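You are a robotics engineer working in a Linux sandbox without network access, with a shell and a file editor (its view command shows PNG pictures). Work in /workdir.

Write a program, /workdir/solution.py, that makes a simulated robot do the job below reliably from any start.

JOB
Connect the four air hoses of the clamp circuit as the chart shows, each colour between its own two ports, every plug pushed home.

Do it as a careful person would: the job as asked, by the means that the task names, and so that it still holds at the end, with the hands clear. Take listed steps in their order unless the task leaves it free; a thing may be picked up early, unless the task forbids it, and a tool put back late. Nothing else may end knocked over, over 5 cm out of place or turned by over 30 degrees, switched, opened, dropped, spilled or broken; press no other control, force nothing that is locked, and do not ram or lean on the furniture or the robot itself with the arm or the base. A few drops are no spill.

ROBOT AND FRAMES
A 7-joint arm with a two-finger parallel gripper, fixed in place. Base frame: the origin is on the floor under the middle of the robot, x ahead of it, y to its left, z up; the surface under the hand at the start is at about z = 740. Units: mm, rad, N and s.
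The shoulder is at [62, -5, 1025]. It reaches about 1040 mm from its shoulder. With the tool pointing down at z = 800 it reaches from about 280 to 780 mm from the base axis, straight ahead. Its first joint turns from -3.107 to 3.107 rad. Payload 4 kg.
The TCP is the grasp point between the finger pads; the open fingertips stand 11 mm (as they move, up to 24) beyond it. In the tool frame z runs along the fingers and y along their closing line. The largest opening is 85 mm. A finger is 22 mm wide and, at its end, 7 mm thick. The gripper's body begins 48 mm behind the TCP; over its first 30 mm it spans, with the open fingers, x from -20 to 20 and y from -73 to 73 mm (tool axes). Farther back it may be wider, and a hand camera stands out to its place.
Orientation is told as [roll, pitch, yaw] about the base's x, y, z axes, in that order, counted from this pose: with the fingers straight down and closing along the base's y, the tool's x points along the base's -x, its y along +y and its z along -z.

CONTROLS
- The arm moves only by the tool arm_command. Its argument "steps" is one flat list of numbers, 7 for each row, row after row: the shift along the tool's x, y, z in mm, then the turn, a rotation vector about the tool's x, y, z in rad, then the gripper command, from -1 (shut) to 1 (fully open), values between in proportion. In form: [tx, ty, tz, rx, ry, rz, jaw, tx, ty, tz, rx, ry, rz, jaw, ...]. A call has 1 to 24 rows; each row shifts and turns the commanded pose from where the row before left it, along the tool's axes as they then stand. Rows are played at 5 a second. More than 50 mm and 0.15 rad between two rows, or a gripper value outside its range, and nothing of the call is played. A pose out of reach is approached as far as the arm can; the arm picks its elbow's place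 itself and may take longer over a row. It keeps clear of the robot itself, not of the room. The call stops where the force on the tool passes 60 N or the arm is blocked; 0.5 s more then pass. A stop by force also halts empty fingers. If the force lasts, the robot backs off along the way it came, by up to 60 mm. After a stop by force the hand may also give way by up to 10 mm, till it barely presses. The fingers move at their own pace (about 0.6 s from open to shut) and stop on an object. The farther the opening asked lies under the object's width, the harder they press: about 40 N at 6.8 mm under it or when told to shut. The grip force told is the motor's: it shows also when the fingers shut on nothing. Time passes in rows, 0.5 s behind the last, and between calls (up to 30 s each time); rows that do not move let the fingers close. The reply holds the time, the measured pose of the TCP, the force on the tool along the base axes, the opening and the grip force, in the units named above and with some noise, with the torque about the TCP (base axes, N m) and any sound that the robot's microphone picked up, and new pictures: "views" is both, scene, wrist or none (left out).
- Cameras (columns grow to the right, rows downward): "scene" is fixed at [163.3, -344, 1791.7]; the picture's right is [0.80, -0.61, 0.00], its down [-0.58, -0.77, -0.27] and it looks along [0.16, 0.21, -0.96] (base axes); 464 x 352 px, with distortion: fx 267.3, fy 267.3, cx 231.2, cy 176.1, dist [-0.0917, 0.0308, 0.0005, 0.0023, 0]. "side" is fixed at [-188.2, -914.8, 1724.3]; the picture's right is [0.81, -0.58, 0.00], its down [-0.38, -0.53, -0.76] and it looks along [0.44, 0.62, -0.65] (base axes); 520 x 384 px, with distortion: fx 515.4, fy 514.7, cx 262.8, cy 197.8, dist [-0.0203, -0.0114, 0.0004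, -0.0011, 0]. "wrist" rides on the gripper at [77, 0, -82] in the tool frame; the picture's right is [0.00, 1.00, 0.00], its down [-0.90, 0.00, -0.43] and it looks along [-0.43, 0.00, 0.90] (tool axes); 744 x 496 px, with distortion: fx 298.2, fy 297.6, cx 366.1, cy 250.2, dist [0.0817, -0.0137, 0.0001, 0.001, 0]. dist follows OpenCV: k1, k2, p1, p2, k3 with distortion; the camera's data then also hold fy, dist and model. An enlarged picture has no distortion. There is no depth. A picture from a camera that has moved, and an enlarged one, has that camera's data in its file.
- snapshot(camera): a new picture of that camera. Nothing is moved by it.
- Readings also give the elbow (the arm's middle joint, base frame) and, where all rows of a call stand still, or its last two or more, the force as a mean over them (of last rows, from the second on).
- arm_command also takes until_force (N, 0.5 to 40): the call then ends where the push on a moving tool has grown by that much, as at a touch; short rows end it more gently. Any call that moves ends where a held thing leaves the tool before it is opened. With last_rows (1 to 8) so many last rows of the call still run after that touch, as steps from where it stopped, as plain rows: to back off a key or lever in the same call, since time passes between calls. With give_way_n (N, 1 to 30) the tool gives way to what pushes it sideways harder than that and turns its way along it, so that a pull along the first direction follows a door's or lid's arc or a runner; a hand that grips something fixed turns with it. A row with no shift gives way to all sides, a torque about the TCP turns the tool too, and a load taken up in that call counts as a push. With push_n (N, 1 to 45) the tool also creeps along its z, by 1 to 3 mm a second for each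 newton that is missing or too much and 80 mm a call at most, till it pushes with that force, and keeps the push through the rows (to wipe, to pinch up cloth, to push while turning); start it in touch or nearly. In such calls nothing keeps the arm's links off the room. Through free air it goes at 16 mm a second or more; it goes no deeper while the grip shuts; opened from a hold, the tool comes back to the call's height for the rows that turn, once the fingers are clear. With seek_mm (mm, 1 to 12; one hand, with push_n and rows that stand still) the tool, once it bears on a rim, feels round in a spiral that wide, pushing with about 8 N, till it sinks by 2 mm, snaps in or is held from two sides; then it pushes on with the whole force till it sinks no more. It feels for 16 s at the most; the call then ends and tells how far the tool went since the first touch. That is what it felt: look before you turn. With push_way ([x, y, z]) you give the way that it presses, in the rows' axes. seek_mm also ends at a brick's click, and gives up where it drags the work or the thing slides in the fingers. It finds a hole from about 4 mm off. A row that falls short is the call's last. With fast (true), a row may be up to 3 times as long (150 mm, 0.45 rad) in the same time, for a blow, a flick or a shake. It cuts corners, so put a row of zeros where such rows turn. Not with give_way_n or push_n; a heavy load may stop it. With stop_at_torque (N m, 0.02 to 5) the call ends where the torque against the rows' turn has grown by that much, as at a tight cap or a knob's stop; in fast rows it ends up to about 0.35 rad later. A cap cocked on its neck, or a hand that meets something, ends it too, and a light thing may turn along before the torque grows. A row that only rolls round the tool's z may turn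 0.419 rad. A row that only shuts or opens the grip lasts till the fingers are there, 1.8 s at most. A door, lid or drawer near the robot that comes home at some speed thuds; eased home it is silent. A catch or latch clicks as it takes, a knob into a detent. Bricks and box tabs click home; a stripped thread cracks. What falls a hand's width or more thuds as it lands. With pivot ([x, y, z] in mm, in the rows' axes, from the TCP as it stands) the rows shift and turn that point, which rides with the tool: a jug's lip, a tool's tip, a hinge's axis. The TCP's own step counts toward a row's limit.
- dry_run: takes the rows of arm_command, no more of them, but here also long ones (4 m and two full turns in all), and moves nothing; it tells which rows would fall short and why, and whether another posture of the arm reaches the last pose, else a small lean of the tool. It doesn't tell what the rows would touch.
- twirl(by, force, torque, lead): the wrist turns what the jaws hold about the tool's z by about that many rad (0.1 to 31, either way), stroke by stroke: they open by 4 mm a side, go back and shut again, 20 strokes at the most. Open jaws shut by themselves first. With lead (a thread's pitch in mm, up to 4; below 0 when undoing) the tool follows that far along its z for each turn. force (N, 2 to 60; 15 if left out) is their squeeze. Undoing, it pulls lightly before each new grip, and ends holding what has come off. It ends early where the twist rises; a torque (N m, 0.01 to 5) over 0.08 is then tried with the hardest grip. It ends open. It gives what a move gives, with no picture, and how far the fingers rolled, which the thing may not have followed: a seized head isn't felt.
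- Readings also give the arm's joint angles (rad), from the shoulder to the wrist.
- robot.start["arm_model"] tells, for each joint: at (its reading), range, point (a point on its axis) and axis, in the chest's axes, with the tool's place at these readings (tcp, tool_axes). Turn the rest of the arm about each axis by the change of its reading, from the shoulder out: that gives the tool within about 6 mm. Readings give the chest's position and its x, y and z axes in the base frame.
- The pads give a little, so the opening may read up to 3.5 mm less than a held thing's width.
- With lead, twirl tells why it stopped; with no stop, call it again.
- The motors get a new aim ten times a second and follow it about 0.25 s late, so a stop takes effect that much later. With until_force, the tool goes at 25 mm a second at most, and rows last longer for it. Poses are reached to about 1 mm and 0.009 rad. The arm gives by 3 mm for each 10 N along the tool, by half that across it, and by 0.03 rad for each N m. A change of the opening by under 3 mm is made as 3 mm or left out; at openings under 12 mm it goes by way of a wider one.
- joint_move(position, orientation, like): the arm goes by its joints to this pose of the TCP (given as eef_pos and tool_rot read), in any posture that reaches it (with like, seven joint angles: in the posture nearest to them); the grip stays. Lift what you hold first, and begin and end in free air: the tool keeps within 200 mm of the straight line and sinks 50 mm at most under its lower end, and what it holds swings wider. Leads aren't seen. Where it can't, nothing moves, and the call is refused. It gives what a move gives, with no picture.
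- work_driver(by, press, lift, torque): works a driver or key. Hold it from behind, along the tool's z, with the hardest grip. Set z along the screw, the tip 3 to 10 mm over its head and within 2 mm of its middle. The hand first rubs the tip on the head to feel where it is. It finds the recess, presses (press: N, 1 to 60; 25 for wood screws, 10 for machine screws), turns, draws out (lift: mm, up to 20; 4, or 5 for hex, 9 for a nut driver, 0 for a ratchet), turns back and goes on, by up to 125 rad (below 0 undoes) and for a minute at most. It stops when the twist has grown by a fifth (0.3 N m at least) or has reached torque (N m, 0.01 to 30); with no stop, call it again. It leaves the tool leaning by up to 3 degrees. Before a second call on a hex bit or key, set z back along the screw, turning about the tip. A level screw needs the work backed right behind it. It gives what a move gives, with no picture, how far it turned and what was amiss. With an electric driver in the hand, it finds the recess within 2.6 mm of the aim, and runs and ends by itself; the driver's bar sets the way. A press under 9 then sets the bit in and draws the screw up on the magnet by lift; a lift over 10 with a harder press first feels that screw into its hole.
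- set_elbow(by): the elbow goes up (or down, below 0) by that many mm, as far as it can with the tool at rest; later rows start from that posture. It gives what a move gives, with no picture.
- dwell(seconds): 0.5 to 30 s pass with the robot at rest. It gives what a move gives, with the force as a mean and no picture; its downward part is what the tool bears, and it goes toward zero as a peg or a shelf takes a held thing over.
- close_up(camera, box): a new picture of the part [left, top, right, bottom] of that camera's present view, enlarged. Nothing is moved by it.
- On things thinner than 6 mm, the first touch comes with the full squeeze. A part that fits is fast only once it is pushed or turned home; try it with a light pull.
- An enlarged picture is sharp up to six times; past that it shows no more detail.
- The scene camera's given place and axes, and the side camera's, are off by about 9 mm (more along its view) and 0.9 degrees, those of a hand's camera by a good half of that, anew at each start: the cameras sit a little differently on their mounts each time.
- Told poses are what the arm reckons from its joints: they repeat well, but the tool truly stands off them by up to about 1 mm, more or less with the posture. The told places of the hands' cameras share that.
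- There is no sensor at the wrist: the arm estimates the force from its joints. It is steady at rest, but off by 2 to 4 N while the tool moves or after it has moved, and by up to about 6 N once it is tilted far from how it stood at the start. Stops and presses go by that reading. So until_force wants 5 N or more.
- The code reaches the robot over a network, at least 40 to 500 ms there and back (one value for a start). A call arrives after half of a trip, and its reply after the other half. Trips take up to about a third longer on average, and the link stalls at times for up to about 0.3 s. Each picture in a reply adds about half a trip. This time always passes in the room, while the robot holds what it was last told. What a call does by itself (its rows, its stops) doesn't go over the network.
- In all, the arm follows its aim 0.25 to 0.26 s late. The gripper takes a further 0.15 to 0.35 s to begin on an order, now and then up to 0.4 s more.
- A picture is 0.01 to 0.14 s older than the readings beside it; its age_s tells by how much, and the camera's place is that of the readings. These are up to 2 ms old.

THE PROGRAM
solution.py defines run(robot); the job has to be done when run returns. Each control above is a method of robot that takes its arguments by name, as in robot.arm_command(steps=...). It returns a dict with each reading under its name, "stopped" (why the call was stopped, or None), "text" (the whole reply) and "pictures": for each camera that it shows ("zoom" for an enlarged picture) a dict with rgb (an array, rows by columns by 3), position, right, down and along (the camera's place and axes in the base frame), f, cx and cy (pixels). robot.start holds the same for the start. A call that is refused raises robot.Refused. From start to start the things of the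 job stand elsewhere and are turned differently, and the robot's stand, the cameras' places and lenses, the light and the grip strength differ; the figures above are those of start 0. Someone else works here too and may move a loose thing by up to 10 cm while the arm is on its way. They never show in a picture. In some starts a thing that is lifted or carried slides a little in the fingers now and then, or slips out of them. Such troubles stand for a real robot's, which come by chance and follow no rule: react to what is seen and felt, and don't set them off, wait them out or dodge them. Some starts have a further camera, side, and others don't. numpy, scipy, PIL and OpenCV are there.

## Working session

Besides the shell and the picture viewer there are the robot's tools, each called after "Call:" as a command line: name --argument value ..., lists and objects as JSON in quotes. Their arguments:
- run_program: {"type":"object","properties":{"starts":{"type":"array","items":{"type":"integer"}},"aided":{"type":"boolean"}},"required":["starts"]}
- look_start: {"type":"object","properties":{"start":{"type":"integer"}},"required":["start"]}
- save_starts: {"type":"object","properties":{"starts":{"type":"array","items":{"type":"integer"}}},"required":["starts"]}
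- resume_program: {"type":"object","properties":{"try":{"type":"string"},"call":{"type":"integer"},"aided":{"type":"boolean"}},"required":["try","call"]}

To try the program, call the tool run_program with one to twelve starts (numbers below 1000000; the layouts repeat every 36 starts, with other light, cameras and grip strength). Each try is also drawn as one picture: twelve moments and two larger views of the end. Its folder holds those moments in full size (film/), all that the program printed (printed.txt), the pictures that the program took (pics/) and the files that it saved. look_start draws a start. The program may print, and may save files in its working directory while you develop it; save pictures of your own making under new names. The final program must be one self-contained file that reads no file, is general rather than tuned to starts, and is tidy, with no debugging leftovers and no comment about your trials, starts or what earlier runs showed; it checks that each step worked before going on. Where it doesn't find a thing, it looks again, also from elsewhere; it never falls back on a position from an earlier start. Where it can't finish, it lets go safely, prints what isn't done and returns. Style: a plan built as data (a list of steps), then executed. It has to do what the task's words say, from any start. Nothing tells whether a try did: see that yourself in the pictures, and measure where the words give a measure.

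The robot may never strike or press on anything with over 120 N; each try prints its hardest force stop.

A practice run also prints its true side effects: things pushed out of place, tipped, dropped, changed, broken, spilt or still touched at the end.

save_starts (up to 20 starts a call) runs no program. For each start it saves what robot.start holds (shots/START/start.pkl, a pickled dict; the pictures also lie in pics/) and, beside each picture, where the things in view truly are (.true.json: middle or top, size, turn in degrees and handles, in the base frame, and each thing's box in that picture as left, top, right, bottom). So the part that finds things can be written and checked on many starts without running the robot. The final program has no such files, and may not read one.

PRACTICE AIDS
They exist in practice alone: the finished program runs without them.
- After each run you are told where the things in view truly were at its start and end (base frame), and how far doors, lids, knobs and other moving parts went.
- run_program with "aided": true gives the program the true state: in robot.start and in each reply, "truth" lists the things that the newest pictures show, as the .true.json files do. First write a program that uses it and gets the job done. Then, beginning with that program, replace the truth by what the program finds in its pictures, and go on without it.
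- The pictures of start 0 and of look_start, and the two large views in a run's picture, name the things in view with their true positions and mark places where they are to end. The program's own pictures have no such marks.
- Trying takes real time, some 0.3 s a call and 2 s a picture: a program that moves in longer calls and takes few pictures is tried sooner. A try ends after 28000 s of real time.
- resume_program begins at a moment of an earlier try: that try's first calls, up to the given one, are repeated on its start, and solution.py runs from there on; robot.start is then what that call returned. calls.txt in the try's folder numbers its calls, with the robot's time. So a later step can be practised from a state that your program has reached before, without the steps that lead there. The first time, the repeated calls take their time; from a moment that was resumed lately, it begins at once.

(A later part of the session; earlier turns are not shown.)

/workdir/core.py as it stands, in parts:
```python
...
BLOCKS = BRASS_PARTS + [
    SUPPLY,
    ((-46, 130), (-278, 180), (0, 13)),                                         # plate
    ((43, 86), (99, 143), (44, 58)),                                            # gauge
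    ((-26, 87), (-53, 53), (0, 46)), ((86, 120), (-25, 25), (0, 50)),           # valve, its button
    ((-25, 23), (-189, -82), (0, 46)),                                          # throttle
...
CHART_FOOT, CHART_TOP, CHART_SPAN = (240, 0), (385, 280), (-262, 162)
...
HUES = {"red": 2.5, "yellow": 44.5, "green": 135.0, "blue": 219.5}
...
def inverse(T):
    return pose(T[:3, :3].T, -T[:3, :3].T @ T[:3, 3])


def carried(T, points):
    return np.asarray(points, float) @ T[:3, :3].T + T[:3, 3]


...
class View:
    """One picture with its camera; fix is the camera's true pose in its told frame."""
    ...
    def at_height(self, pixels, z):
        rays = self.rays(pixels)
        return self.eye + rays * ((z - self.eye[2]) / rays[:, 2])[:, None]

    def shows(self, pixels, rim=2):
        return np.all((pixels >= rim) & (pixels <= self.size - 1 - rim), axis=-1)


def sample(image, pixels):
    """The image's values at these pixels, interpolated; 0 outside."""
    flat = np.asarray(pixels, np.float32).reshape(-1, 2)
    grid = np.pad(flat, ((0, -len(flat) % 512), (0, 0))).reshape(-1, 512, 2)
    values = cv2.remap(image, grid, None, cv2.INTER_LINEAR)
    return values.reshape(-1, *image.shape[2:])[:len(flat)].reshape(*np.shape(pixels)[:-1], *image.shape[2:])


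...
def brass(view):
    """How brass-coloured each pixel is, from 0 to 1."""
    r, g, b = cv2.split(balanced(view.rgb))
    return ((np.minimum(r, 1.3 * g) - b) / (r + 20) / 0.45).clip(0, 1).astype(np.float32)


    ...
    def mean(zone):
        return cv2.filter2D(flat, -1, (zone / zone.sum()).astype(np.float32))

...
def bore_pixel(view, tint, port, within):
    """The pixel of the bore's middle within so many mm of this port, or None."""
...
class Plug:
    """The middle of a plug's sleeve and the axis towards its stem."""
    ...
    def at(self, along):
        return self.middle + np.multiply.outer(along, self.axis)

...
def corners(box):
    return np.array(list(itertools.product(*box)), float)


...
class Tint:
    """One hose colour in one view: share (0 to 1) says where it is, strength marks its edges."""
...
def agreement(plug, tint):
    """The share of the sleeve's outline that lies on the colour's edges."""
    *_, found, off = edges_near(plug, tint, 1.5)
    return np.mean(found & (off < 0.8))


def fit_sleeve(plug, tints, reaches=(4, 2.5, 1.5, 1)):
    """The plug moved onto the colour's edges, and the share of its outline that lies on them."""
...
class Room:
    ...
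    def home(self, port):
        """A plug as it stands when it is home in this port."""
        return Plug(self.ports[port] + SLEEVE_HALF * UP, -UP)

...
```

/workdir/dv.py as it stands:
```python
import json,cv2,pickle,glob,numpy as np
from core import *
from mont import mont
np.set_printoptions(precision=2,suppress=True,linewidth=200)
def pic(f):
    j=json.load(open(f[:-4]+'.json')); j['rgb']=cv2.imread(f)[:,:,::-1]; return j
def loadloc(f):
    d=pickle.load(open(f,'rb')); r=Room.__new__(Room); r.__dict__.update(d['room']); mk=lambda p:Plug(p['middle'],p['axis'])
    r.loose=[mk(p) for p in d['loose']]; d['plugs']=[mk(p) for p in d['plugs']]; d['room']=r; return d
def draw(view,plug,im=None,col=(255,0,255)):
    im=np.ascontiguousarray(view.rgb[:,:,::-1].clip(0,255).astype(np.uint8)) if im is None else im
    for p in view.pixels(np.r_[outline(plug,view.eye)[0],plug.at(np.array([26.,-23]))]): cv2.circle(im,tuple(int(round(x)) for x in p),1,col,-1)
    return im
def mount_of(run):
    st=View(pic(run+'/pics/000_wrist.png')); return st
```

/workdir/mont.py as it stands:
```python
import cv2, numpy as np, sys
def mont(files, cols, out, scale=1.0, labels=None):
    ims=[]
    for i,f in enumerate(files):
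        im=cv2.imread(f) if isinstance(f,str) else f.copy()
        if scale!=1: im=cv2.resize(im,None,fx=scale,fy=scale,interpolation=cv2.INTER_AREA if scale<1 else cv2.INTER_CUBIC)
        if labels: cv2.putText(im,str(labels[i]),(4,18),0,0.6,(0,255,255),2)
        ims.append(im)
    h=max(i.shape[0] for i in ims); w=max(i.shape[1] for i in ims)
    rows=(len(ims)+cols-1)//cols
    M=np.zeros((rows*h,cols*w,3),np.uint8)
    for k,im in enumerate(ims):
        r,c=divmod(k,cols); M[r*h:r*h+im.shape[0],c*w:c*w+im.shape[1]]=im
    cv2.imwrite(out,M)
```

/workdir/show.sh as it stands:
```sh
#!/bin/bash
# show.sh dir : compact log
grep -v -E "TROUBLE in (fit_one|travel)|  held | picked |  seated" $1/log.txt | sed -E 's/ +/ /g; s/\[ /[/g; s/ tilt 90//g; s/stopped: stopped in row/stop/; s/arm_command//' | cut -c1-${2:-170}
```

```bash
cd /workdir; ls runs/016_start1 runs/016_start1/film | head -50; ./show.sh runs/016_start14 200 | head -70
```

```text
runs/016_start1:
calls.txt
film
film.png
loc023.pkl
loc062.pkl
loc100.pkl
loc109.pkl
loc118.pkl
loc127.pkl
loc136.pkl
loc145.pkl
loc154.pkl
loc163.pkl
log.txt
pics
printed.txt
solution.py
texts.txt

runs/016_start1/film:
00_0s.png
01_23s.png
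02_54s.png
03_82s.png
04_100s.png
05_120s.png
06_148s.png
07_175s.png
08_210s.png
09_268s.png
10_331s.png
11_364s.png
#17 47s True board [488.1 -99.7 741.1] -0.0 fix [4. 2.6 6.7] {'red': array([-32., 258.]), 'yellow': array([-91., -334.]), 'green': array([106., 240.]), 'blue': array([107., -309.])}
#23 63s locate yellow ['[-53.6 -316.7 7.5] h116 t0 err [0.8 0.9 1.6]', '[-129. -353.5 7.5] h116 t0 err [0.4 0.2 1.6]'] others 0 cloud 46
#23 63s pick [-129. -353.5 7.5] h116 t0 lean 90 cost 0.29 roll 0.00 [-1.2 0.9 -0.5 1.5 0.5 0.9 2.6]
#36 99s laid at [-105. -330. 26.1]
#42 113s locate yellow ['[-72.8 -330.8 7.5] h61 t0 err [0. -0.2 1.6]', '[-105. -328.7 7.5] h28 t0 err [0.4 0.3 1.6]'] others 0 cloud 82
#42 113s pick [-105. -328.7 7.5] h28 t0 lean 35 cost 0.58 roll 0.00 [-1.4 1.1 0. 1.4 -1. 1.2 2.5]
#55 145s seat yellow OUT az 45 [0. 0.9 0.4 1.3 0.2 1.3 1. ]
#67 159s press True depth 12.6 peak 20
#79 184s locate yellow ['[-85.2 -299.5 7.5] h-91 t0 err [-0.2 0.3 1.6]'] others 0 cloud 39
#79 184s pick [-85.2 -299.5 7.5] h-91 t0 lean 45 cost 0.52 roll 0.00 [-0.8 0.9 -0.5 2.1 1.9 1.1 -2.8]
#89 209s seat yellow PUSH az -104 [-1.2 1.3 -1.1 1.1 0.3 1.4 -1.4]
#102 225s press True depth 13.2 peak 23
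#111 246s locate blue ['[108.6 -308.8 7.5] h104 t0 err [0.3 -0. 1.6]', '[190.4 -290.2 7.5] h103 t0 err [0.1 0.5 1.6]'] others 0 cloud 49
#111 246s pick [108.6 -308.8 7.5] h104 t0 lean 90 cost 0.15 roll 0.00 [-0.7 1.2 0. 0.8 -0. 1.2 2.5]
#125 282s laid at [5. -330. 26.1]
#132 298s locate blue ['[4.7 -328.7 7.5] h21 t0 err [0.2 0.2 0.6] tilt 89', '[20.3 -386.6 7.5] h35 t0 err [0.6 0.6 1.6]'] others 0 cloud 138
#132 298s pick [4.7 -328.7 7.5] h21 t0 lean 35 cost 0.15 roll 0.00 [-1.2 1.1 0. 1.4 -1.2 1.1 2.5]
#146 336s seat blue AIR az 120 [0.6 0.5 0.1 2. 0.9 0.8 0.9]
#158 351s press True depth 13.0 peak 23
#167 367s locate blue ['[-75.3 193.6 11.4] h139 t-23 err [0.7 0.9 -0.1] tilt 67'] others 2 cloud 99
#167 367s pick [-75.3 193.6 11.4] h139 t-23 lean 45 cost 0.10 roll 0.00 [0. 0.8 0. 1.9 -0.4 0.8 2.7]
#178 393s seat blue P az 104 [0.9 0.7 0.8 2.1 0.6 0.6 1.1]
#193 411s press True depth 12.7 peak 26
#204 434s locate green ['[65.5 243.7 7.5] h-95 t0 err [0.5 0.5 1.6]', '[148.9 236.3 7.5] h-95 t0 err [-0.1 0.1 1.6]'] others 1 cloud 125
#204 434s pick [148.9 236.3 7.5] h-95 t0 lean 45 cost 0.59 roll 0.00 [0.7 1.4 0.5 0.6 0.2 1.6 -2.2]
#216 469s seat green PULL az -180 [-0.7 0.6 0.2 2. -1.7 0.7 -0.8]
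 #219 TROUBLE in look_at_held the plug is not seen between the fingers
 #219 TROUBLE in seat the plug is not seen between the fingers
#226 493s laid at [150.2 247.2 26.8]
#237 516s locate green ['[154.7 293.7 7.5] h-147 t0 err [0.6 0.2 1.6]', '[151.9 232.6 11.2] h-126 t-20 err [0.2 -0.2 0.8] tilt 68'] others 1 cloud 158
#237 516s pick [151.9 232.6 11.2] h-126 t-20 lean 45 cost 0.69 roll -0.24 [0.7 1.3 0.9 0.8 -0.4 1.5 -2.5]
#250 551s seat green PULL az -180 [-0.3 0.7 0.7 2. -1.8 1. -0.9]
 #253 TROUBLE in look_at_held the plug is not seen between the fingers
 #253 TROUBLE in seat the plug is not seen between the fingers
#259 574s laid at [151.2 239.6 32.6]
#268 593s locate green ['[154.8 235.8 7.5] h-134 t0 err [0.8 0. -0.4] tilt 80', '[193. 261.9 7.5] h132 t0 err [1.1 0.3 1.6]'] others 2 cloud 186
#268 593s pick [154.8 235.8 7.5] h-134 t0 lean 90 cost 0.15 roll 0.00 [0.2 1. 0. 1.2 -0. 0.9 -2.6]
 #280  {'until_force': 8} stop 5: the force on the tool changed by as much as was aske [] [674.1, 200.6, 779.4] F [-0.3, -0.5, 0.7] w 14.8
#282 628s laid at [185. 300. 26.1]
#289 645s locate green ['[200.9 314.5 7.5] h-10 t0 err [0.5 0.5 -1.4] tilt 79', '[174.9 298.3 7.5] h-92 t0 err [-0.1 0.1 0.6] tilt 91'] others 0 cloud 109
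#289 645s pick [200.9 314.5 7.5] h-10 t0 lean 90 cost 0.26 roll 0.00 [0.3 1.1 0. 0.9 -0. 1.1 -0.5]
#302 676s laid at [185. 255. 26.1]
#311 697s locate green ['[176.9 270.9 7.5] h15 t0 err [0.5 0.6 0.6]', '[163.2 301. 7.5] h-54 t0 err [0.1 0. -0.4] tilt 96'] others 0 cloud 166
#311 697s pick [163.2 301. 7.5] h-54 t0 lean 45 cost 1.59 roll 0.00 [0.9 1.2 0.5 1.3 0.5 0.9 -2. ]
#323 730s seat green PULL az -179 [-0.7 0.6 0.2 2. -1.7 0.7 -0.8]
 #326 TROUBLE in look_at_held the plug is not seen between the fingers
 #326 TROUBLE in seat the plug is not seen between the fingers
#333 756s laid at [156.1 309.5 26.7]
#343 778s locate green ['[162.2 360. 9.3] h-3 t-14 err [0.8 0.3 0. ] tilt 71', '[167.5 304.5 7.5] h-59 t0 err [0.4 0.5 0.6]'] others 1 cloud 134
#343 778s pick [167.5 304.5 7.5] h-59 t0 lean 45 cost 0.69 roll 0.00 [0.9 1.2 0.5 1.1 0.4 1. -2. ]
#356 817s seat green PULL az -180 [-0.7 0.6 0.1 2. -1.7 0.6 -0.8]
 #359 TROUBLE in look_at_held the plug is not seen between the fingers
 #359 TROUBLE in seat the plug is not seen between the fingers
#366 843s laid at [161.6 313.7 25.9]
#376 866s locate green ['[165.9 262.5 7.5] h70 t0 err [0.5 1.2 0.6]', '[176.1 312.6 7.5] h-42 t0 err [0.3 -0.2 1.6]'] others 1 cloud 106
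#376 866s pick [165.9 262.5 7.5] h70 t0 lean 45 cost 0.25 roll 0.00 [-0.1 1. 0. 1.6 -1.2 0.8 2.4]
#388 898s seat green PULL az 90 [0.4 0.9 0.8 1.6 0.2 0.6 1.6]
#396 908s press False depth -0.5 peak 15
#408 922s press True depth 12.3 peak 19
#420 953s locate green ['[175.1 -201.6 7.5] h-30 t0 err [0.5 -0.1 1.6]'] others 0 cloud 75
#420 953s pick [175.1 -201.6 7.5] h-30 t0 lean 70 cost 3.40 roll 0.00 [-0.2 1. 0.5 1.4 -0.7 0.5 0.4]
 #424 TROUBLE in pick the plug is no longer where it was
calls 428 cpu 65
```

```bash
cd /workdir; grep -n "close_up" runs/016_start14/texts.txt | sed -n 1,200p | cut -c1-60 | awk -F'#' '{print $2}' | awk '{printf "%s ", $1}'; echo; ls runs/016_start14/pics | grep png | tr '\n' ' '; grep "held" runs/016_start14/log.txt | cut -c1-150
```

```text
19 21 23 27 38 40 42 47 56 58 73 75 79 83 90 92 107 109 111 116 127 129 132 137 147 149 163 165 167 172 179 181 198 200 204 208 217 219 231 234 237 242 251 253 264 266 268 273 285 287 289 293 304 307 311 314 324 326 337 340 343 347 357 359 370 373 376 380 389 391 398 415 417 420 424 
000_scene.png 000_side.png 000_wrist.png 003_wrist.png 005_wrist.png 008_wrist.png 011_wrist.png 018_wrist.png 020_wrist.png 023_wrist.png 026_zoom.png 028_zoom.png 031_zoom.png 037_zoom.png 051_zoom.png 054_zoom.png 056_zoom.png 063_zoom.png 074_zoom.png 076_zoom.png 094_zoom.png 096_zoom.png 101_zoom.png 106_zoom.png 114_zoom.png 116_zoom.png 133_zoom.png 135_zoom.png 138_zoom.png 144_zoom.png 156_zoom.png 158_zoom.png 162_zoom.png 168_zoom.png 179_zoom.png 181_zoom.png 196_zoom.png 199_zoom.png 201_zoom.png 207_zoom.png 214_zoom.png 216_zoom.png 234_zoom.png 237_zoom.png 241_zoom.png 245_zoom.png 255_zoom.png 258_zoom.png 271_zoom.png 274_zoom.png 277_zoom.png 283_zoom.png 292_zoom.png 295_zoom.png 307_zoom.png 309_zoom.png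 311_zoom.png 316_zoom.png 329_zoom.png 331_zoom.png 333_zoom.png 338_zoom.png 349_zoom.png 352_zoom.png 357_zoom.png 360_zoom.png 371_zoom.png 373_zoom.png 384_zoom.png 388_zoom.png 391_zoom.png 395_zoom.png 406_zoom.png 408_zoom.png 419_zoom.png 423_zoom.png 426_zoom.png 430_zoom.png 439_zoom.png 442_zoom.png 449_zoom.png 466_zoom.png 468_zoom.png 472_zoom.png 476_zoom.png 479_scene.png 480_side.png #56 145s  held [-5.7  0.  19. ] d [-0.1  0.  -0.7] lean 35.5 err [-0.1  1.   0.5] tilt 1
#58 147s  held [-6.   0.  19.2] d [-0.4  0.  -0.5] lean 35.0 err [-0.2  1.   0.5] tilt 1
#90 209s  held [-4.7  0.  20.2] d [-0.1  0.  -0.4] lean 45.0 err [ 0.8 -0.5  0.2] tilt 1
#92 212s  held [-4.7  0.  20.2] d [-0.   0.  -0.4] lean 45.0 err [ 0.3 -0.8  0.1] tilt 1
#147 336s  held [-6.6  0.  18.6] d [-1.   0.  -1.1] lean 35.0 err [-0.9 -0.1 -0.1] tilt 0
#149 338s  held [-6.5  0.  18.5] d [-0.9  0.  -1.2] lean 35.2 err [-0.8  0.6  0.2] tilt 0
#179 393s  held [-2.6  0.  18.5] d [-0.1  0.   0. ] lean 45.0 err [-0.6  0.5  0.1] tilt 1
#181 395s  held [-2.6  0.  18.4] d [-0.1  0.  -0.1] lean 45.0 err [-0.3  0.4 -0.1] tilt 1
#217 469s  held [-5.1  0.  21.1] d [-0.5  0.   0.5] lean 44.9 err [-0.6 -0.7 -0. ] tilt 0
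   #219 TROUBLE in look_at_held the plug is not seen between the fingers
#251 551s  held [-4.1  0.  21.7] d [0.5 0.  1.1] lean 44.8 err [ 0.7 -0.6  0.4] tilt 2
   #253 TROUBLE in look_at_held the plug is not seen between the fingers
#324 730s  held [-5.8  0.  21.6] d [-1.2  0.   1. ] lean 44.5 err [ 1.7 -0.1  0.8] tilt 5
   #326 TROUBLE in look_at_held the plug is not seen between the fingers
#357 817s  held [-3.4  0.  20.6] d [ 1.2  0.  -0. ] lean 45.2 err [-0.4 -0.8  0.3] tilt 1
   #359 TROUBLE in look_at_held the plug is not seen between the fingers
#389 898s  held [-5.3  0.  20.1] d [-0.6  0.  -0.5] lean 45.0 err [-1.   0.1 -0.2] tilt 1
#391 901s  held [-5.1  0.  20. ] d [-0.5  0.  -0.7] lean 45.2 err [-0.9  0.4 -0.3] tilt 1
#398 909s  held [-5.3  0.  20. ] d [-0.7  0.  -0.6] lean 45.0 err [-0.6  0.7  0.1] tilt 1
```

```bash
cd /workdir; python3 -c "
from mont import mont
p='runs/016_start14/pics/'
mont([p+f'{n}_zoom.png' for n in (255,258,292,295,439,442)],3,'v/a.png',0.6,labels=(255,258,292,295,439,442))"
```

```text
(no output)
```

View /workdir/v/a.png

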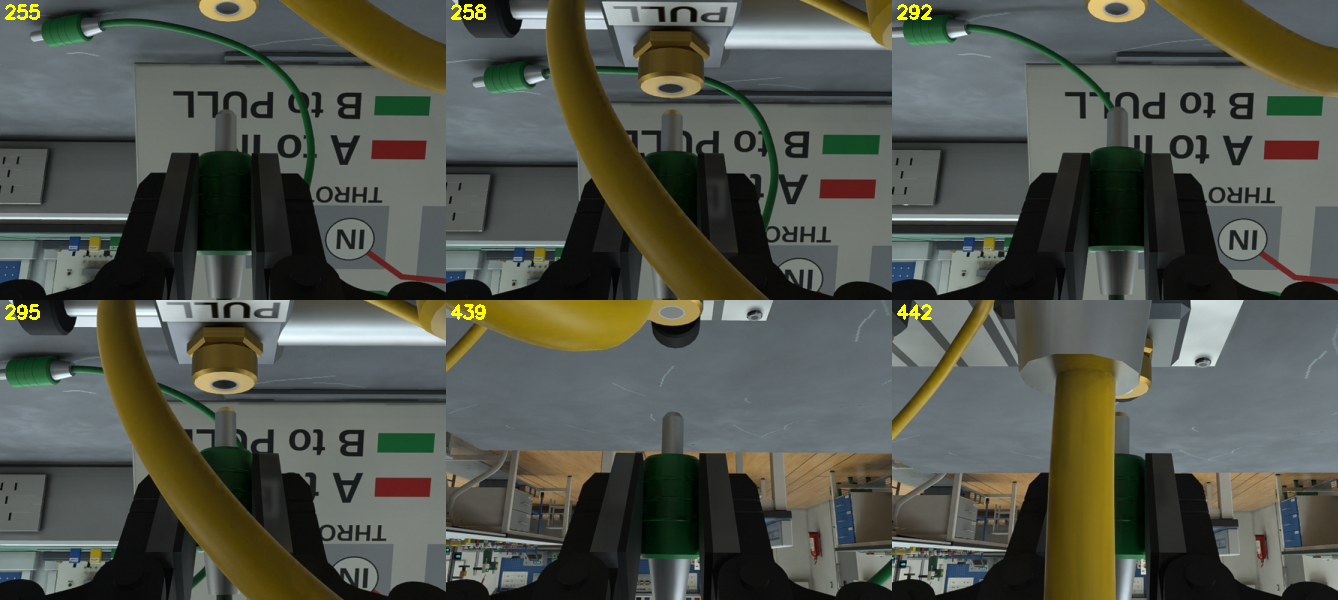

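```bash
cd /workdir; ./show.sh runs/016_start6 200 | head -22; ./show.sh runs/016_start1 200 | head -18; ls runs/016_start6/film;  ls runs/016_start6/pics | grep png | tr '\n' ' '
```

```text
#18 42s True board [388.1 -0.4 740. ] -0.0 fix [3.9 7. 1.7] {'red': array([-101., 181.]), 'yellow': array([-5., -360.]), 'green': array([-2., 262.]), 'blue': array([124., -343.])}
#24 56s locate yellow ['[-45.9 -352.2 7.5] h80 t0 err [0.3 -1.1 0.5]', '[36.6 -366.8 7.5] h79 t0 err [-0.2 -0.7 0.5]'] others 2 cloud 128
#24 56s pick [-45.9 -352.2 7.5] h80 t0 lean 35 cost 0.76 roll 0.00 [-1.4 1.4 -0.5 0.9 -0.1 1.7 2.5]
#37 90s seat yellow OUT az 75 [-0.4 0.7 -0.7 2. 1. 1.2 0.4]
#51 105s press True depth 12.2 peak 26
#62 128s locate yellow ['[-85.2 -113.8 9.8] h134 t-12 err [-0.2 -0.1 0.5] tilt 84'] others 1 cloud 12
#62 128s pick [-85.2 -113.8 9.8] h134 t-12 lean 55 cost 1.63 roll 0.00 [-0.9 0.8 -0.5 2. 0.3 0.8 2.6]
#73 154s seat yellow PUSH az 60 [0.2 1. -0.1 1.4 0.7 1.6 0.5]
#84 166s press True depth 12.1 peak 19
#94 185s locate blue ['[86.5 -356.5 7.5] h109 t0 err [1. -0.5 0.5]', '[165.2 -329.8 7.5] h109 t0 err [-0.3 -0.8 0.5]'] others 0 cloud 64
#94 185s pick [165.2 -329.8 7.5] h109 t0 lean 90 cost 0.15 roll 0.00 [-0.6 1. 0. 1.3 0. 0.9 2.5]
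#108 220s laid at [185. -330. 26.1]
#116 237s locate blue ['[73.4 -341.5 7.5] h74 t0 err [0.7 -0.5 0.5]', '[181.2 -332.7 7.5] h66 t0 err [-0.2 -0.8 0.5]'] others 0 cloud 70
#116 237s pick [181.2 -332.7 7.5] h66 t0 lean 45 cost 0.25 roll 0.00 [-0.9 1.3 0. 0.7 -0.7 1.5 2.3]
#129 271s seat blue AIR az 75 [0.8 0.8 0.2 1.5 0.3 1.4 0.5]
#144 288s press True depth 13.5 peak 35
#165 324s locate blue ['[18.9 -155.6 54.7] h-99 t-16 err [0.7 -0.4 0.3] tilt 75'] others 0 cloud 280
#173 337s locate blue ['[19. -155.5 54.4] h-99 t-15 err [0.7 -0.4 0.1] tilt 75'] others 1 cloud 285
#181 349s locate blue ['[18.9 -155.7 54.5] h-99 t-16 err [0.7 -0.5 0.1] tilt 75'] others 1 cloud 288
#189 362s locate blue ['[19.1 -155.6 54.9] h-99 t-16 err [0.9 -0.4 0.5] tilt 75'] others 1 cloud 281
#197 375s locate blue ['[18.9 -155.6 55.1] h-99 t-15 err [0.7 -0.4 0.7] tilt 75'] others 0 cloud 285
#205 388s locate blue ['[19. -155.6 54.9] h-99 t-16 err [0.8 -0.4 0.6] tilt 75'] others 1 cloud 297
#15 47s True board [380.1 -379.9 740. ] -45.0 fix [8.3 0.2 9.5] {'red': array([-14., 273.]), 'yellow': array([-71., -374.]), 'green': array([137., 218.]), 'blue': array([148., -235.])}
#23 69s locate yellow ['[-106.4 -351.2 7.5] h57 t0 err [0.1 0. 0.5]', '[-36.2 -397. 7.5] h57 t0 err [0.4 1. 0.5]'] others 0 cloud 92
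#23 69s pick [-106.4 -351.2 7.5] h57 t0 lean 35 cost 0.21 roll 0.00 [-2. 1.3 0. 0.9 -0.7 1.6 2.4]
#36 100s seat yellow OUT az 60 [-0.7 0.9 0.4 1.3 0.3 1.3 1.1]
#50 117s press True depth 13.3 peak 28
#62 142s locate yellow ['[-63.6 -302.3 7.5] h-83 t0 err [-0.5 0.9 0.5]'] others 0 cloud 48
#62 142s pick [-63.6 -302.3 7.5] h-83 t0 lean 45 cost 0.38 roll 0.00 [-1.1 0.9 0. 1.9 1.7 0.7 -2.7]
#72 165s seat yellow PUSH az -106 [-1.7 1.2 -0.9 1. 0. 1.3 -1.4]
#89 185s press True depth 13.3 peak 25
#100 213s locate blue ['[148.7 -236. 7.5] h72 t0 err [-0.1 0.8 0.5]', '[228.6 -261.7 7.5] h73 t0 err [-0.7 1.1 0.5]'] others 0 cloud 149
#109 234s locate blue ['[149.1 -236.4 7.5] h72 t0 err [-0.1 0.1 0.5]', '[228.8 -261.8 7.5] h73 t0 err [-0.7 1. 0.5]'] others 0 cloud 99
#118 255s locate blue ['[148.9 -236.3 7.5] h72 t0 err [-0.1 0.4 0.5]', '[228.7 -262. 7.5] h69 t0 err [-0.8 0.8 0.5]'] others 0 cloud 99
#127 276s locate blue ['[148.9 -236.2 7.5] h72 t0 err [-0.1 0.5 0.5]', '[228.2 -261.5 7.5] h72 t0 err [-0.8 1.6 0.5]'] others 0 cloud 103
#136 297s locate blue ['[149.1 -236.4 7.5] h71 t0 err [-0.1 0.2 0.5]', '[229.2 -261.9 7.5] h73 t0 err [-0.5 0.6 0.5]'] others 0 cloud 94
#145 317s locate blue ['[148.9 -236.2 7.5] h73 t0 err [-0.1 0.5 0.5]', '[228.5 -261.9 7.5] h69 t0 err [-0.8 1. 0.5]'] others 0 cloud 97
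#154 338s locate blue ['[148.9 -236.4 7.5] h73 t0 err [-0.3 0.3 0.5]', '[228.6 -261.6 7.5] h73 t0 err [-0.6 1.2 0.5]'] others 0 cloud 103
#163 359s locate blue ['[148.8 -236.4 7.5] h72 t0 err [-0.3 0.5 0.5]', '[228.9 -262. 7.5] h71 t0 err [-0.7 0.6 0.5]'] others 0 cloud 90
calls 167 cpu 20
00_0s.png
01_28s.png
02_49s.png
03_77s.png
04_95s.png
05_122s.png
06_151s.png
07_197s.png
08_234s.png
09_296s.png
10_347s.png
11_393s.png
000_scene.png 000_side.png 000_wrist.png 003_wrist.png 005_wrist.png 009_wrist.png 012_wrist.png 017_wrist.png 020_wrist.png 024_wrist.png 027_zoom.png 029_zoom.png 032_zoom.png 039_zoom.png 051_zoom.png 053_zoom.png 073_zoom.png 075_zoom.png 080_zoom.png 087_zoom.png 095_zoom.png 097_zoom.png 113_zoom.png 116_zoom.png 118_zoom.png 124_zoom.png 137_zoom.png 139_zoom.png 144_zoom.png 150_zoom.png 160_zoom.png 162_zoom.png 181_zoom.png 183_zoom.png 185_zoom.png 187_zoom.png 190_zoom.png 192_wrist.png 194_zoom.png 196_zoom.png 198_zoom.png 203_zoom.png 205_zoom.png 207_zoom.png 211_zoom.png 214_zoom.png 216_zoom.png 220_zoom.png 222_zoom.png 224_zoom.png 229_zoom.png 231_zoom.png 233_zoom.png 237_zoom.png 240_zoom.png 242_zoom.png 245_scene.png 246_side.png 
```

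```bash
cd /workdir; python3 -c "
from mont import mont
p='runs/016_start6/pics/'
mont([p+f'{n}_zoom.png' for n in (160,194,196,198)],2,'v/a.png',0.9,labels=(160,194,196,198))
p='runs/016_start1/pics/'
import glob
f=sorted(glob.glob(p+'*_zoom.png'))[-3:]
mont(f+sorted(glob.glob(p+'*_scene.png'))[-1:],2,'v/b.png',0.9)"
```

```text
(no output)
```

View /workdir/v/a.png

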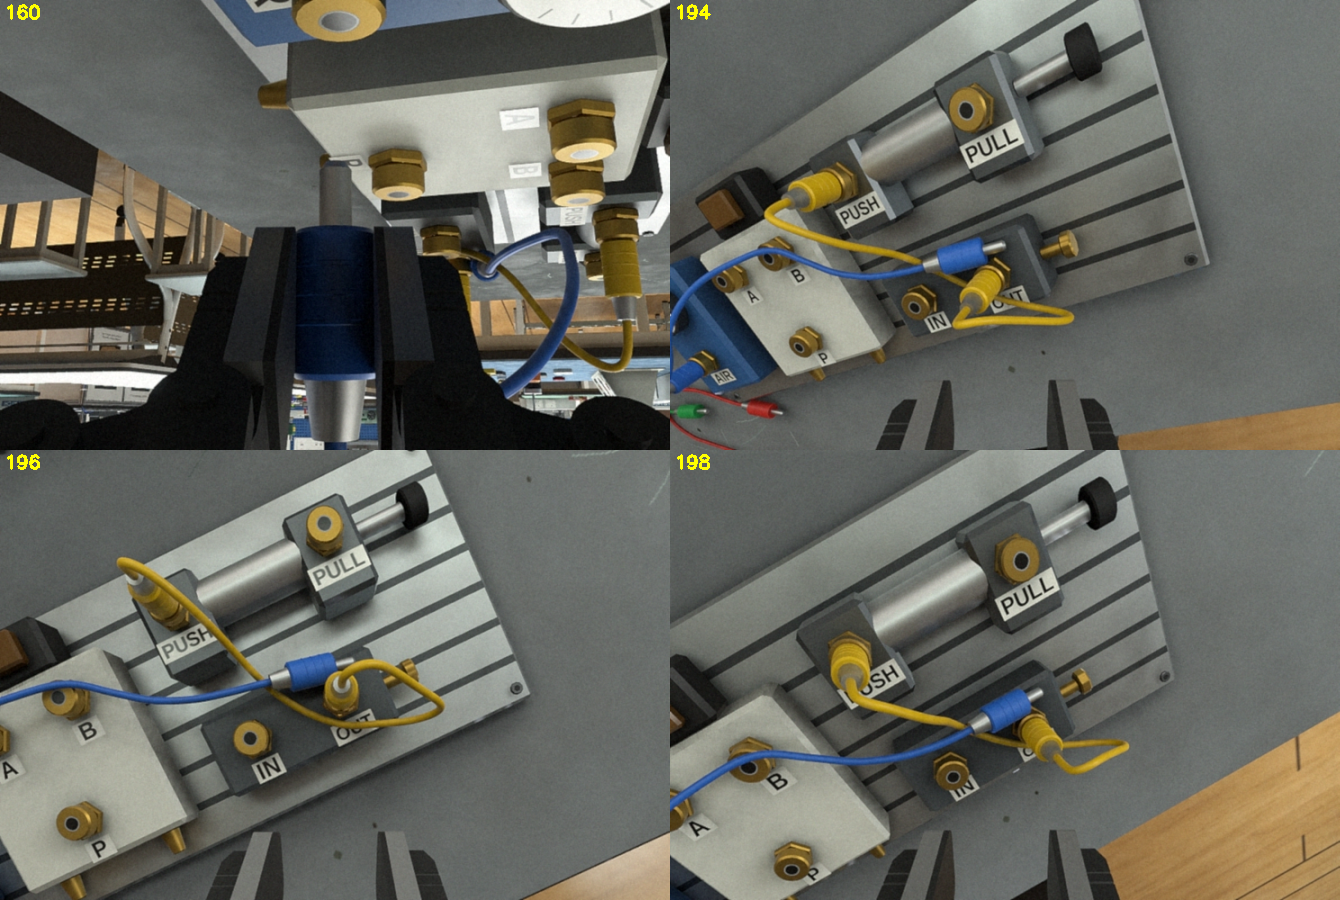

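View /workdir/v/b.png

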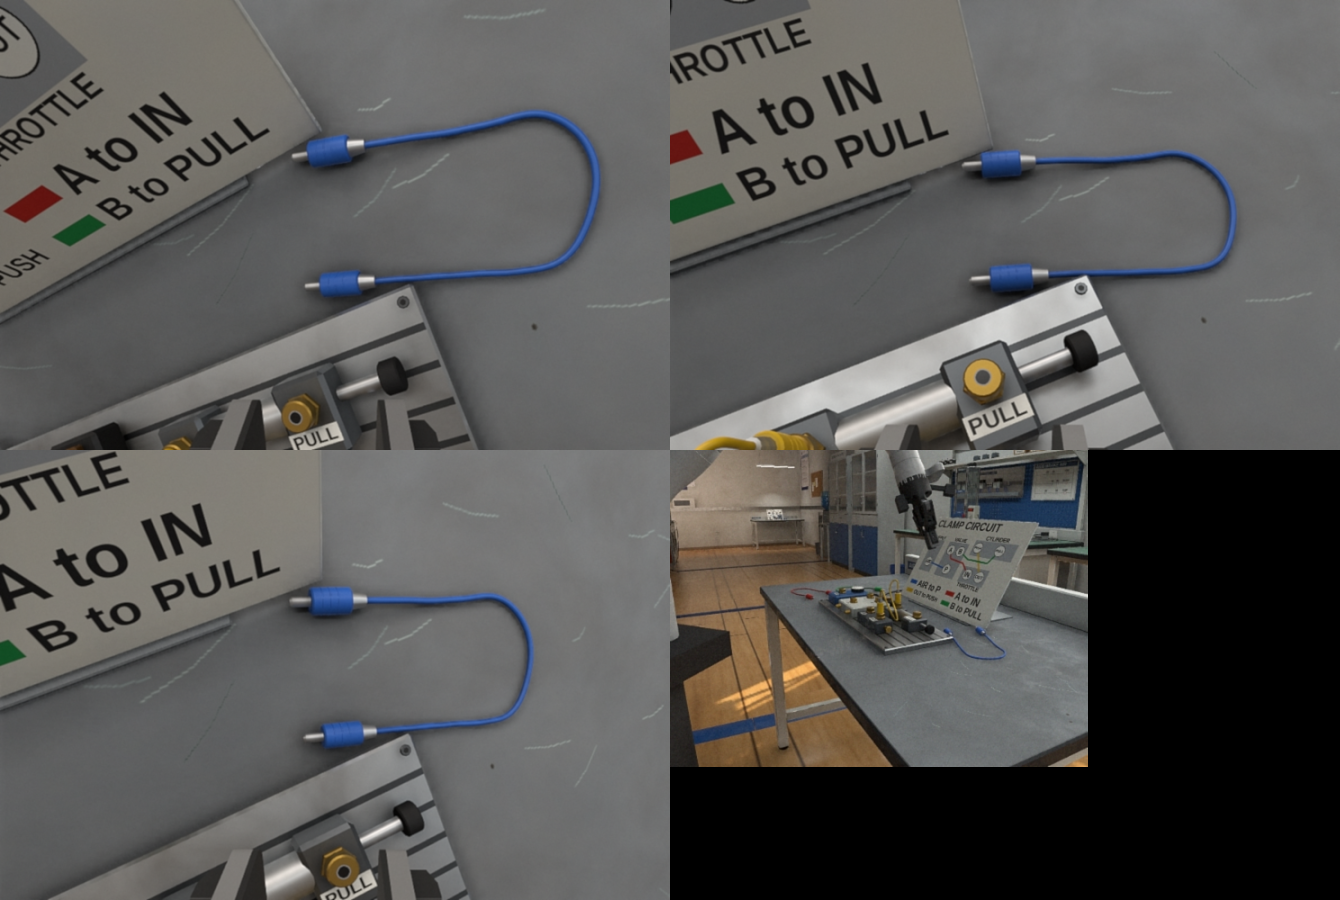

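```bash
cd /workdir; python3 - <<'E'
import json,glob
j=json.load(open(sorted(glob.glob('shots/1/pics/*scene*.true.json'))[0]))
t=j['things'] if isinstance(j,dict) else j
for x in t: print({k:v for k,v in x.items() if k not in('box',)})
E
ls shots/1/pics; cat runs/016_start1/printed.txt | tail -12 | cut -c1-300
```

```text
{'name': 'blue air hose', 'centre': [252.0, -734.0, 743.0], 'corners': [[298.0, -663.0, 747.0], [200.0, -721.0, 742.0], [228.0, -784.0, 742.0], [337.0, -738.0, 747.0]], 'top_z': 747.0}
{'name': 'blue hose plug', 'centre': [320.0, -652.0, 747.0], 'size': [15.0, 15.0, 49.0], 'yaw': 33.0, 'tilt': 90, 'foot_top_z': [740.0, 755.0]}
{'name': 'blue hose plug', 'centre': [359.0, -727.0, 747.0], 'size': [15.0, 15.0, 49.0], 'yaw': 24.0, 'tilt': 90, 'foot_top_z': [740.0, 755.0]}
{'name': 'red air hose', 'centre': [610.0, -92.0, 743.0], 'corners': [[656.0, -65.0, 742.0], [611.0, -36.0, 742.0], [538.0, -138.0, 747.0], [612.0, -177.0, 747.0]], 'top_z': 747.0}
{'name': 'red hose plug', 'centre': [526.0, -159.0, 747.0], 'size': [15.0, 15.0, 49.0], 'yaw': 69.0, 'tilt': 90, 'foot_top_z': [740.0, 755.0]}
{'name': 'red hose plug', 'centre': [601.0, -199.0, 747.0], 'size': [15.0, 15.0, 49.0], 'yaw': 62.0, 'tilt': 90, 'foot_top_z': [740.0, 755.0]}
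{'name': 'yellow air hose', 'centre': [-29.0, -614.0, 743.0], 'corners': [[34.0, -558.0, 747.0], [-77.0, -593.0, 742.0], [-69.0, -652.0, 742.0], [51.0, -641.0, 747.0]], 'top_z': 747.0}
{'name': 'yellow hose plug', 'centre': [58.0, -553.0, 747.0], 'size': [15.0, 15.0, 49.0], 'yaw': 13.0, 'tilt': 90, 'foot_top_z': [740.0, 755.0]}
{'name': 'yellow hose plug', 'centre': [75.0, -636.0, 747.0], 'size': [15.0, 15.0, 49.0], 'yaw': 0.0, 'tilt': 90, 'foot_top_z': [740.0, 755.0]}
{'name': 'green air hose', 'centre': [695.0, -238.0, 743.0], 'corners': [[734.0, -203.0, 742.0], [673.0, -189.0, 742.0], [638.0, -301.0, 747.0], [720.0, -319.0, 747.0]], 'top_z': 747.0}
{'name': 'green hose plug', 'centre': [633.0, -324.0, 747.0], 'size': [15.0, 15.0, 49.0], 'yaw': 68.0, 'tilt': 90, 'foot_top_z': [740.0, 755.0]}
{'name': 'green hose plug', 'centre': [715.0, -343.0, 747.0], 'size': [15.0, 15.0, 49.0], 'yaw': 97.0, 'tilt': 90, 'foot_top_z': [740.0, 755.0]}
000_scene.json
000_scene.png
000_scene.true.json
000_side.json
000_side.png
000_side.true.json
000_wrist.json
000_wrist.png
000_wrist.true.json
blue hose: no plug lies where it can be taken
blue hose: no plug lies where it can be taken
blue hose: no plug lies where it can be taken
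blue hose: no plug lies where it can be taken
blue hose: no plug lies where it can be taken
blue hose: no plug lies where it can be taken
blue hose: no plug lies where it can be taken
blue hose: no plug lies where it can be taken
Not done: the blue hose is not connected.
```

```bash
cd /workdir; ls runs | tr '\n' ' '; python3 - <<'E'
import json,glob,pickle,numpy as np
from core import *
for s in range(20):
    st=pickle.load(open(f'shots/{s}/start.pkl','rb'))
    P={}
    for f in glob.glob(f'shots/{s}/pics/*.true.json'):
        j=json.load(open(f)); t=j['things'] if isinstance(j,dict) else j
        for x in t:
            if 'plug' in x['name']: P[(x['name'][0],*map(int,x['centre'][:2]))]=1
    print(s,np.round(st['eef_pos'][:2]),' '.join(f'{c}{x},{y}' for c,x,y in sorted(P)))
E
```

```text
002_start1 003_start0 004_start5 005_start5 006_start0 007_start0 008_start0 009_start0 010_start1 010_start12 010_start14 010_start16 010_start18 010_start19 010_start4 010_start6 011_start1 012_start1 013_start1 014_start1 015_start1 015_start14 015_start6 016_start1 016_start14 016_start6 0 [470. 250.] b587,-402 b661,-364 g442,168 g525,154 r312,176 r385,217 y441,-370 y507,-422
1 [ 495. -223.] b320,-652 b359,-727 g633,-324 g715,-343 r526,-159 r601,-199 y58,-553 y75,-636
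2 [443. 122.] b584,-219 b668,-210 g470,236 g545,273 r302,238 r386,238 y325,-373 y404,-345
3 [ 504. -203.] b537,-367 b615,-396 g496,151 g580,151 r257,128 r335,97 y252,-340 y321,-388
4 [ 156. -432.] b185,-697 b213,-776 g647,-303 g708,-361 r439,-133 r500,-191 y75,-551 y115,-625
5 [325. 325.] b565,-300 b649,-312 g580,307 g664,301 r385,332 r469,334 y325,-253 y395,-299
6 [ 348. -271.] b473,-355 b553,-328 g344,269 g427,252 r248,198 r324,162 y342,-350 y425,-365
7 [449.  97.] b505,-382 b585,-410 g450,220 g533,210 r254,176 r322,225 y367,-355 y450,-372
8 [  68. -479.] b238,-667 b316,-696 g629,-200 g670,-273 r511,-185 r550,-259 y86,-591 y148,-648
9 [430. 164.] b590,-363 b667,-396 g512,143 g586,104 r304,97 r381,132 y346,-388 y416,-433
10 [ 427. -335.] b571,-260 b652,-236 g479,321 g563,326 r307,330 r381,290 y354,-278 y436,-261
11 [458.  45.] b613,-403 b686,-445 g512,135 g593,110 r366,126 r450,133 y297,-366 y380,-354
12 [ 356. -290.] b360,-309 b442,-328 g522,229 g588,178 r250,217 r333,202 y319,-321 y405,-307
13 [379. 261.] b590,-199 b666,-234 g554,315 g634,288 r325,258 r407,275 y324,-293 y403,-321
14 [ 254. -368.] b596,-407 b678,-389 g553,142 g637,135 r414,160 r497,153 y358,-452 y433,-416
15 [ 286. -360.] b207,-705 b286,-731 g617,-275 g678,-333 r511,-172 r577,-225 y87,-478 y116,-557
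16 [ 530. -123.] b482,-384 b553,-339 g488,229 g568,204 r241,94 r325,97 y255,-335 y336,-357
17 [ 462. -285.] b546,-318 b621,-280 g546,302 g624,334 r317,257 r394,291 y376,-351 y451,-313
18 [460. 281.] b566,-402 b645,-432 g571,198 g654,208 r396,228 r480,231 y425,-400 y495,-353
19 [ 356. -333.] b620,-434 b704,-438 g493,171 g577,171 r385,125 r466,104 y463,-422 y545,-441
```

```bash
cd /workdir; cat > t13.py <<'E'
from dv import *
import sys,time
def hose_points2(tints, board):
    bench, clouds = board[2, 3], []
    for tint in tints:
        mask = (tint.share > 0.5).astype(np.uint8)
        thickness = cv2.distanceTransform(mask, cv2.DIST_L2, cv2.DIST_MASK_PRECISE)
        rows, columns = np.nonzero((thickness >= cv2.dilate(thickness, np.ones((3, 3))) - 0.5) & (mask > 0))
        if not len(rows):
            continue
        pixels = np.c_[columns, rows][::max(1, len(rows) // 1200)]
        low, high = (tint.view.at_height(pixels, bench + z) for z in (-5, 165))
        points = low[:, None] + np.linspace(0, 1, 170)[:, None] * (high - low)[:, None]
        votes = np.min([sample(cv2.GaussianBlur(t.share,(0,0),1.5), t.view.pixels(points)) for t in tints], axis=0)
        votes = ndimage.gaussian_filter1d(votes, 2, axis=1, mode="constant") * np.linspace(1, 0.9, 170)
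        best = points[np.arange(len(points)), votes.argmax(axis=1)]
        clouds.append(best[votes.max(axis=1) > 0.35])
    cloud = np.concatenate(clouds + [np.zeros((0, 3))])
    return cloud[np.unique(np.round(cloud / 4), axis=0, return_index=True)[1]]
COL=dict(red=(0,0,255),yellow=(0,220,220),green=(0,200,0),blue=(255,80,0))
def plot(clouds,board):
    im=np.full((520,1000,3),255,np.uint8)
    for b in BLOCKS[:-1]:
        cv2.rectangle(im,(int(400-b[1][0]*1.2),int(330-b[0][0]*1.2)),(int(400-b[1][1]*1.2),int(330-b[0][1]*1.2)),(200,200,200),1)
    cv2.line(im,(0,510),(1000,510),(0,0,0))
    for c,cl in clouds.items():
        for x,y,z in carried(inverse(board),cl):
            cv2.circle(im,(int(400-y*1.2),int(330-x*1.2)),1,COL[c],-1)
            cv2.circle(im,(int(400-y*1.2),int(510-z*1.0)),1,COL[c],-1)
    return im
if __name__=='__main__':
  ims=[]
  for run,loc,ns in (('016_start6',173,(194,196,198)),('016_start1',163,None),('016_start14',420,(466,468,472))):
    d=loadloc(f'runs/{run}/loc{loc:03d}.pkl'); room=d['room']
    fs=[f'runs/{run}/pics/{n:03d}_zoom.png' for n in ns] if ns else sorted(glob.glob(f'runs/{run}/pics/*_zoom.png'))[-3:]
    vs=[View(pic(f),d['fix']) for f in fs]
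    for fn in (hose_points,hose_points2):
        t=time.time(); cl={c:fn([Tint(v,c,room.board) for v in vs],room.board) for c in HUES}
        print(run,{c:len(x) for c,x in cl.items()},round(time.time()-t,1)); ims.append(plot(cl,room.board))
  mont(ims,2,'v/a.png',0.75)
E
python3 t13.py
```

```text
016_start6 {'red': 0, 'yellow': 243, 'green': 0, 'blue': 71} 0.4
016_start6 {'red': 0, 'yellow': 295, 'green': 0, 'blue': 99} 0.5
016_start1 {'red': 0, 'yellow': 0, 'green': 8, 'blue': 143} 0.4
016_start1 {'red': 0, 'yellow': 0, 'green': 17, 'blue': 231} 0.5
016_start14 {'red': 0, 'yellow': 0, 'green': 99, 'blue': 0} 0.3
016_start14 {'red': 0, 'yellow': 0, 'green': 126, 'blue': 0} 0.4
```

View /workdir/v/a.png

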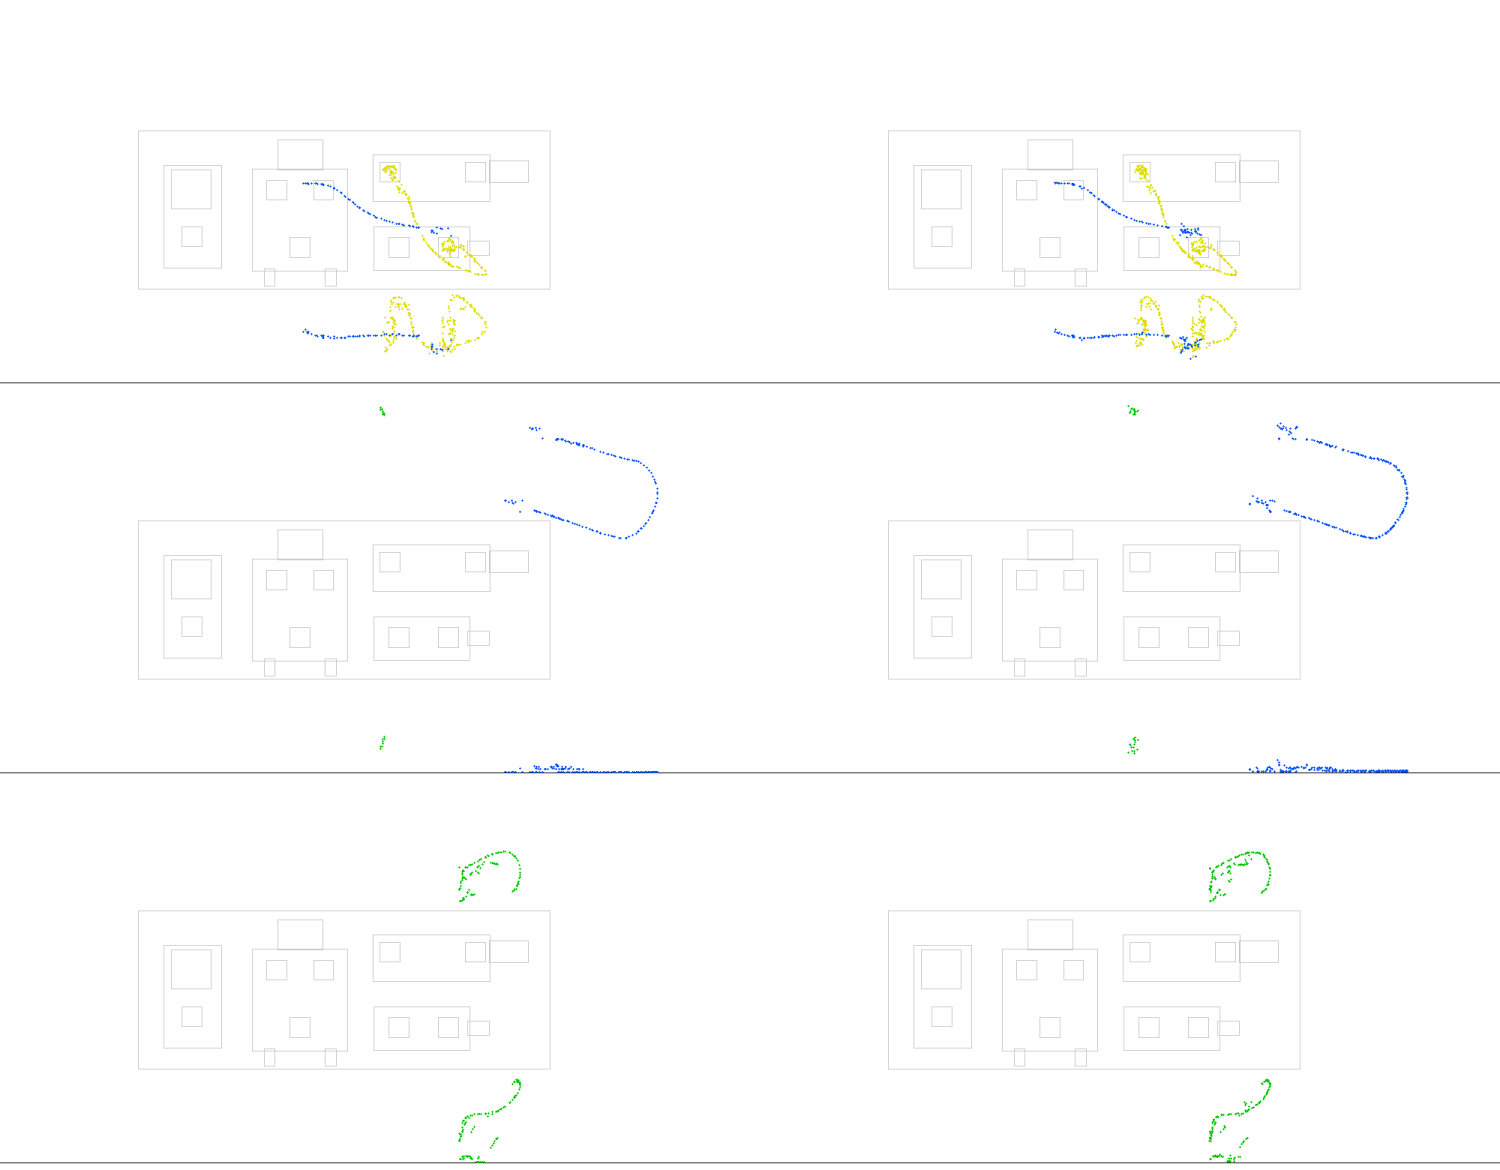

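```bash
cd /workdir; cat > t14.py <<'E'
from dv import *
for run,loc,nss in (('016_start6',173,((194,196,198),(203,205,207),(73,75,80))),('016_start14',420,((466,468,472),(196,199,201),(94,96,101)))):
    d=loadloc(f'runs/{run}/loc{loc:03d}.pkl'); room=d['room']
    for ns in nss:
      vs=[View(pic(f'runs/{run}/pics/{n:03d}_zoom.png'),d['fix']) for n in ns]
      for port,c in room.seated.items():
        h=room.home(port)
        if not all(v.shows(v.pixels(h.middle),10) for v in vs): continue
        ts=[Tint(v,c,room.board) for v in vs]
        o=[]
        for dz in (0,-5):
            p,q=fit_sleeve(Plug(h.at(dz),h.axis),ts); o.append((p.middle-h.middle,round(q,2)))
        print(run,ns[0],port,o,np.array([np.mean([agreement(Plug(h.at(-dz),h.axis),t) for t in ts]) for dz in (-4,-2,0,2,4,6)]),[bore_pixel(v,brass(v),room.ports[port],3) is not None for v in vs])
d=loadloc('runs/016_start1/loc163.pkl'); room=d['room']
ims=[]
for f in sorted(glob.glob('runs/016_start1/pics/*_zoom.png'))[-3:-1]:
    v=View(pic(f),d['fix']); im=cv2.imread(f)
    for b in BLOCKS[:-1]+[((240,240.1),CHART_SPAN,(0,0.1))]:
        c=corners(b); px=v.pixels(carried(room.board,c))
        for i,j in itertools.combinations(range(8),2):
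            if (c[i]!=c[j]).sum()==1: cv2.line(im,tuple(px[i].astype(int).tolist()),tuple(px[j].astype(int).tolist()),(0,0,255),1)
    ims.append(im)
mont(ims,2,'v/a.png',0.9)
E
python3 t14.py
```

```text
016_start6 194 OUT [(array([ 0.44,  0.47, -0.15]), np.float64(0.67)), (array([ 0.44,  0.48, -0.13]), np.float64(0.67))] [0.67 0.67 0.57 0.55 0.54 0.51] [False, True, False]
016_start6 194 PUSH [(array([-0.02, -0.35, -0.64]), np.float64(0.75)), (array([ 0.3 , -0.56, -1.06]), np.float64(0.67))] [0.49 0.53 0.51 0.45 0.49 0.49] [False, False, False]
016_start6 203 OUT [(array([0.56, 0.28, 0.6 ]), np.float64(0.7)), (array([0.57, 0.21, 0.15]), np.float64(0.67))] [0.59 0.56 0.46 0.49 0.51 0.49] [False, True, False]
016_start6 203 PUSH [(array([ 0.77, -1.04, -1.03]), np.float64(0.6)), (array([ 0.74, -0.99, -1.12]), np.float64(0.6))] [0.41 0.37 0.32 0.28 0.28 0.28] [False, False, False]
```

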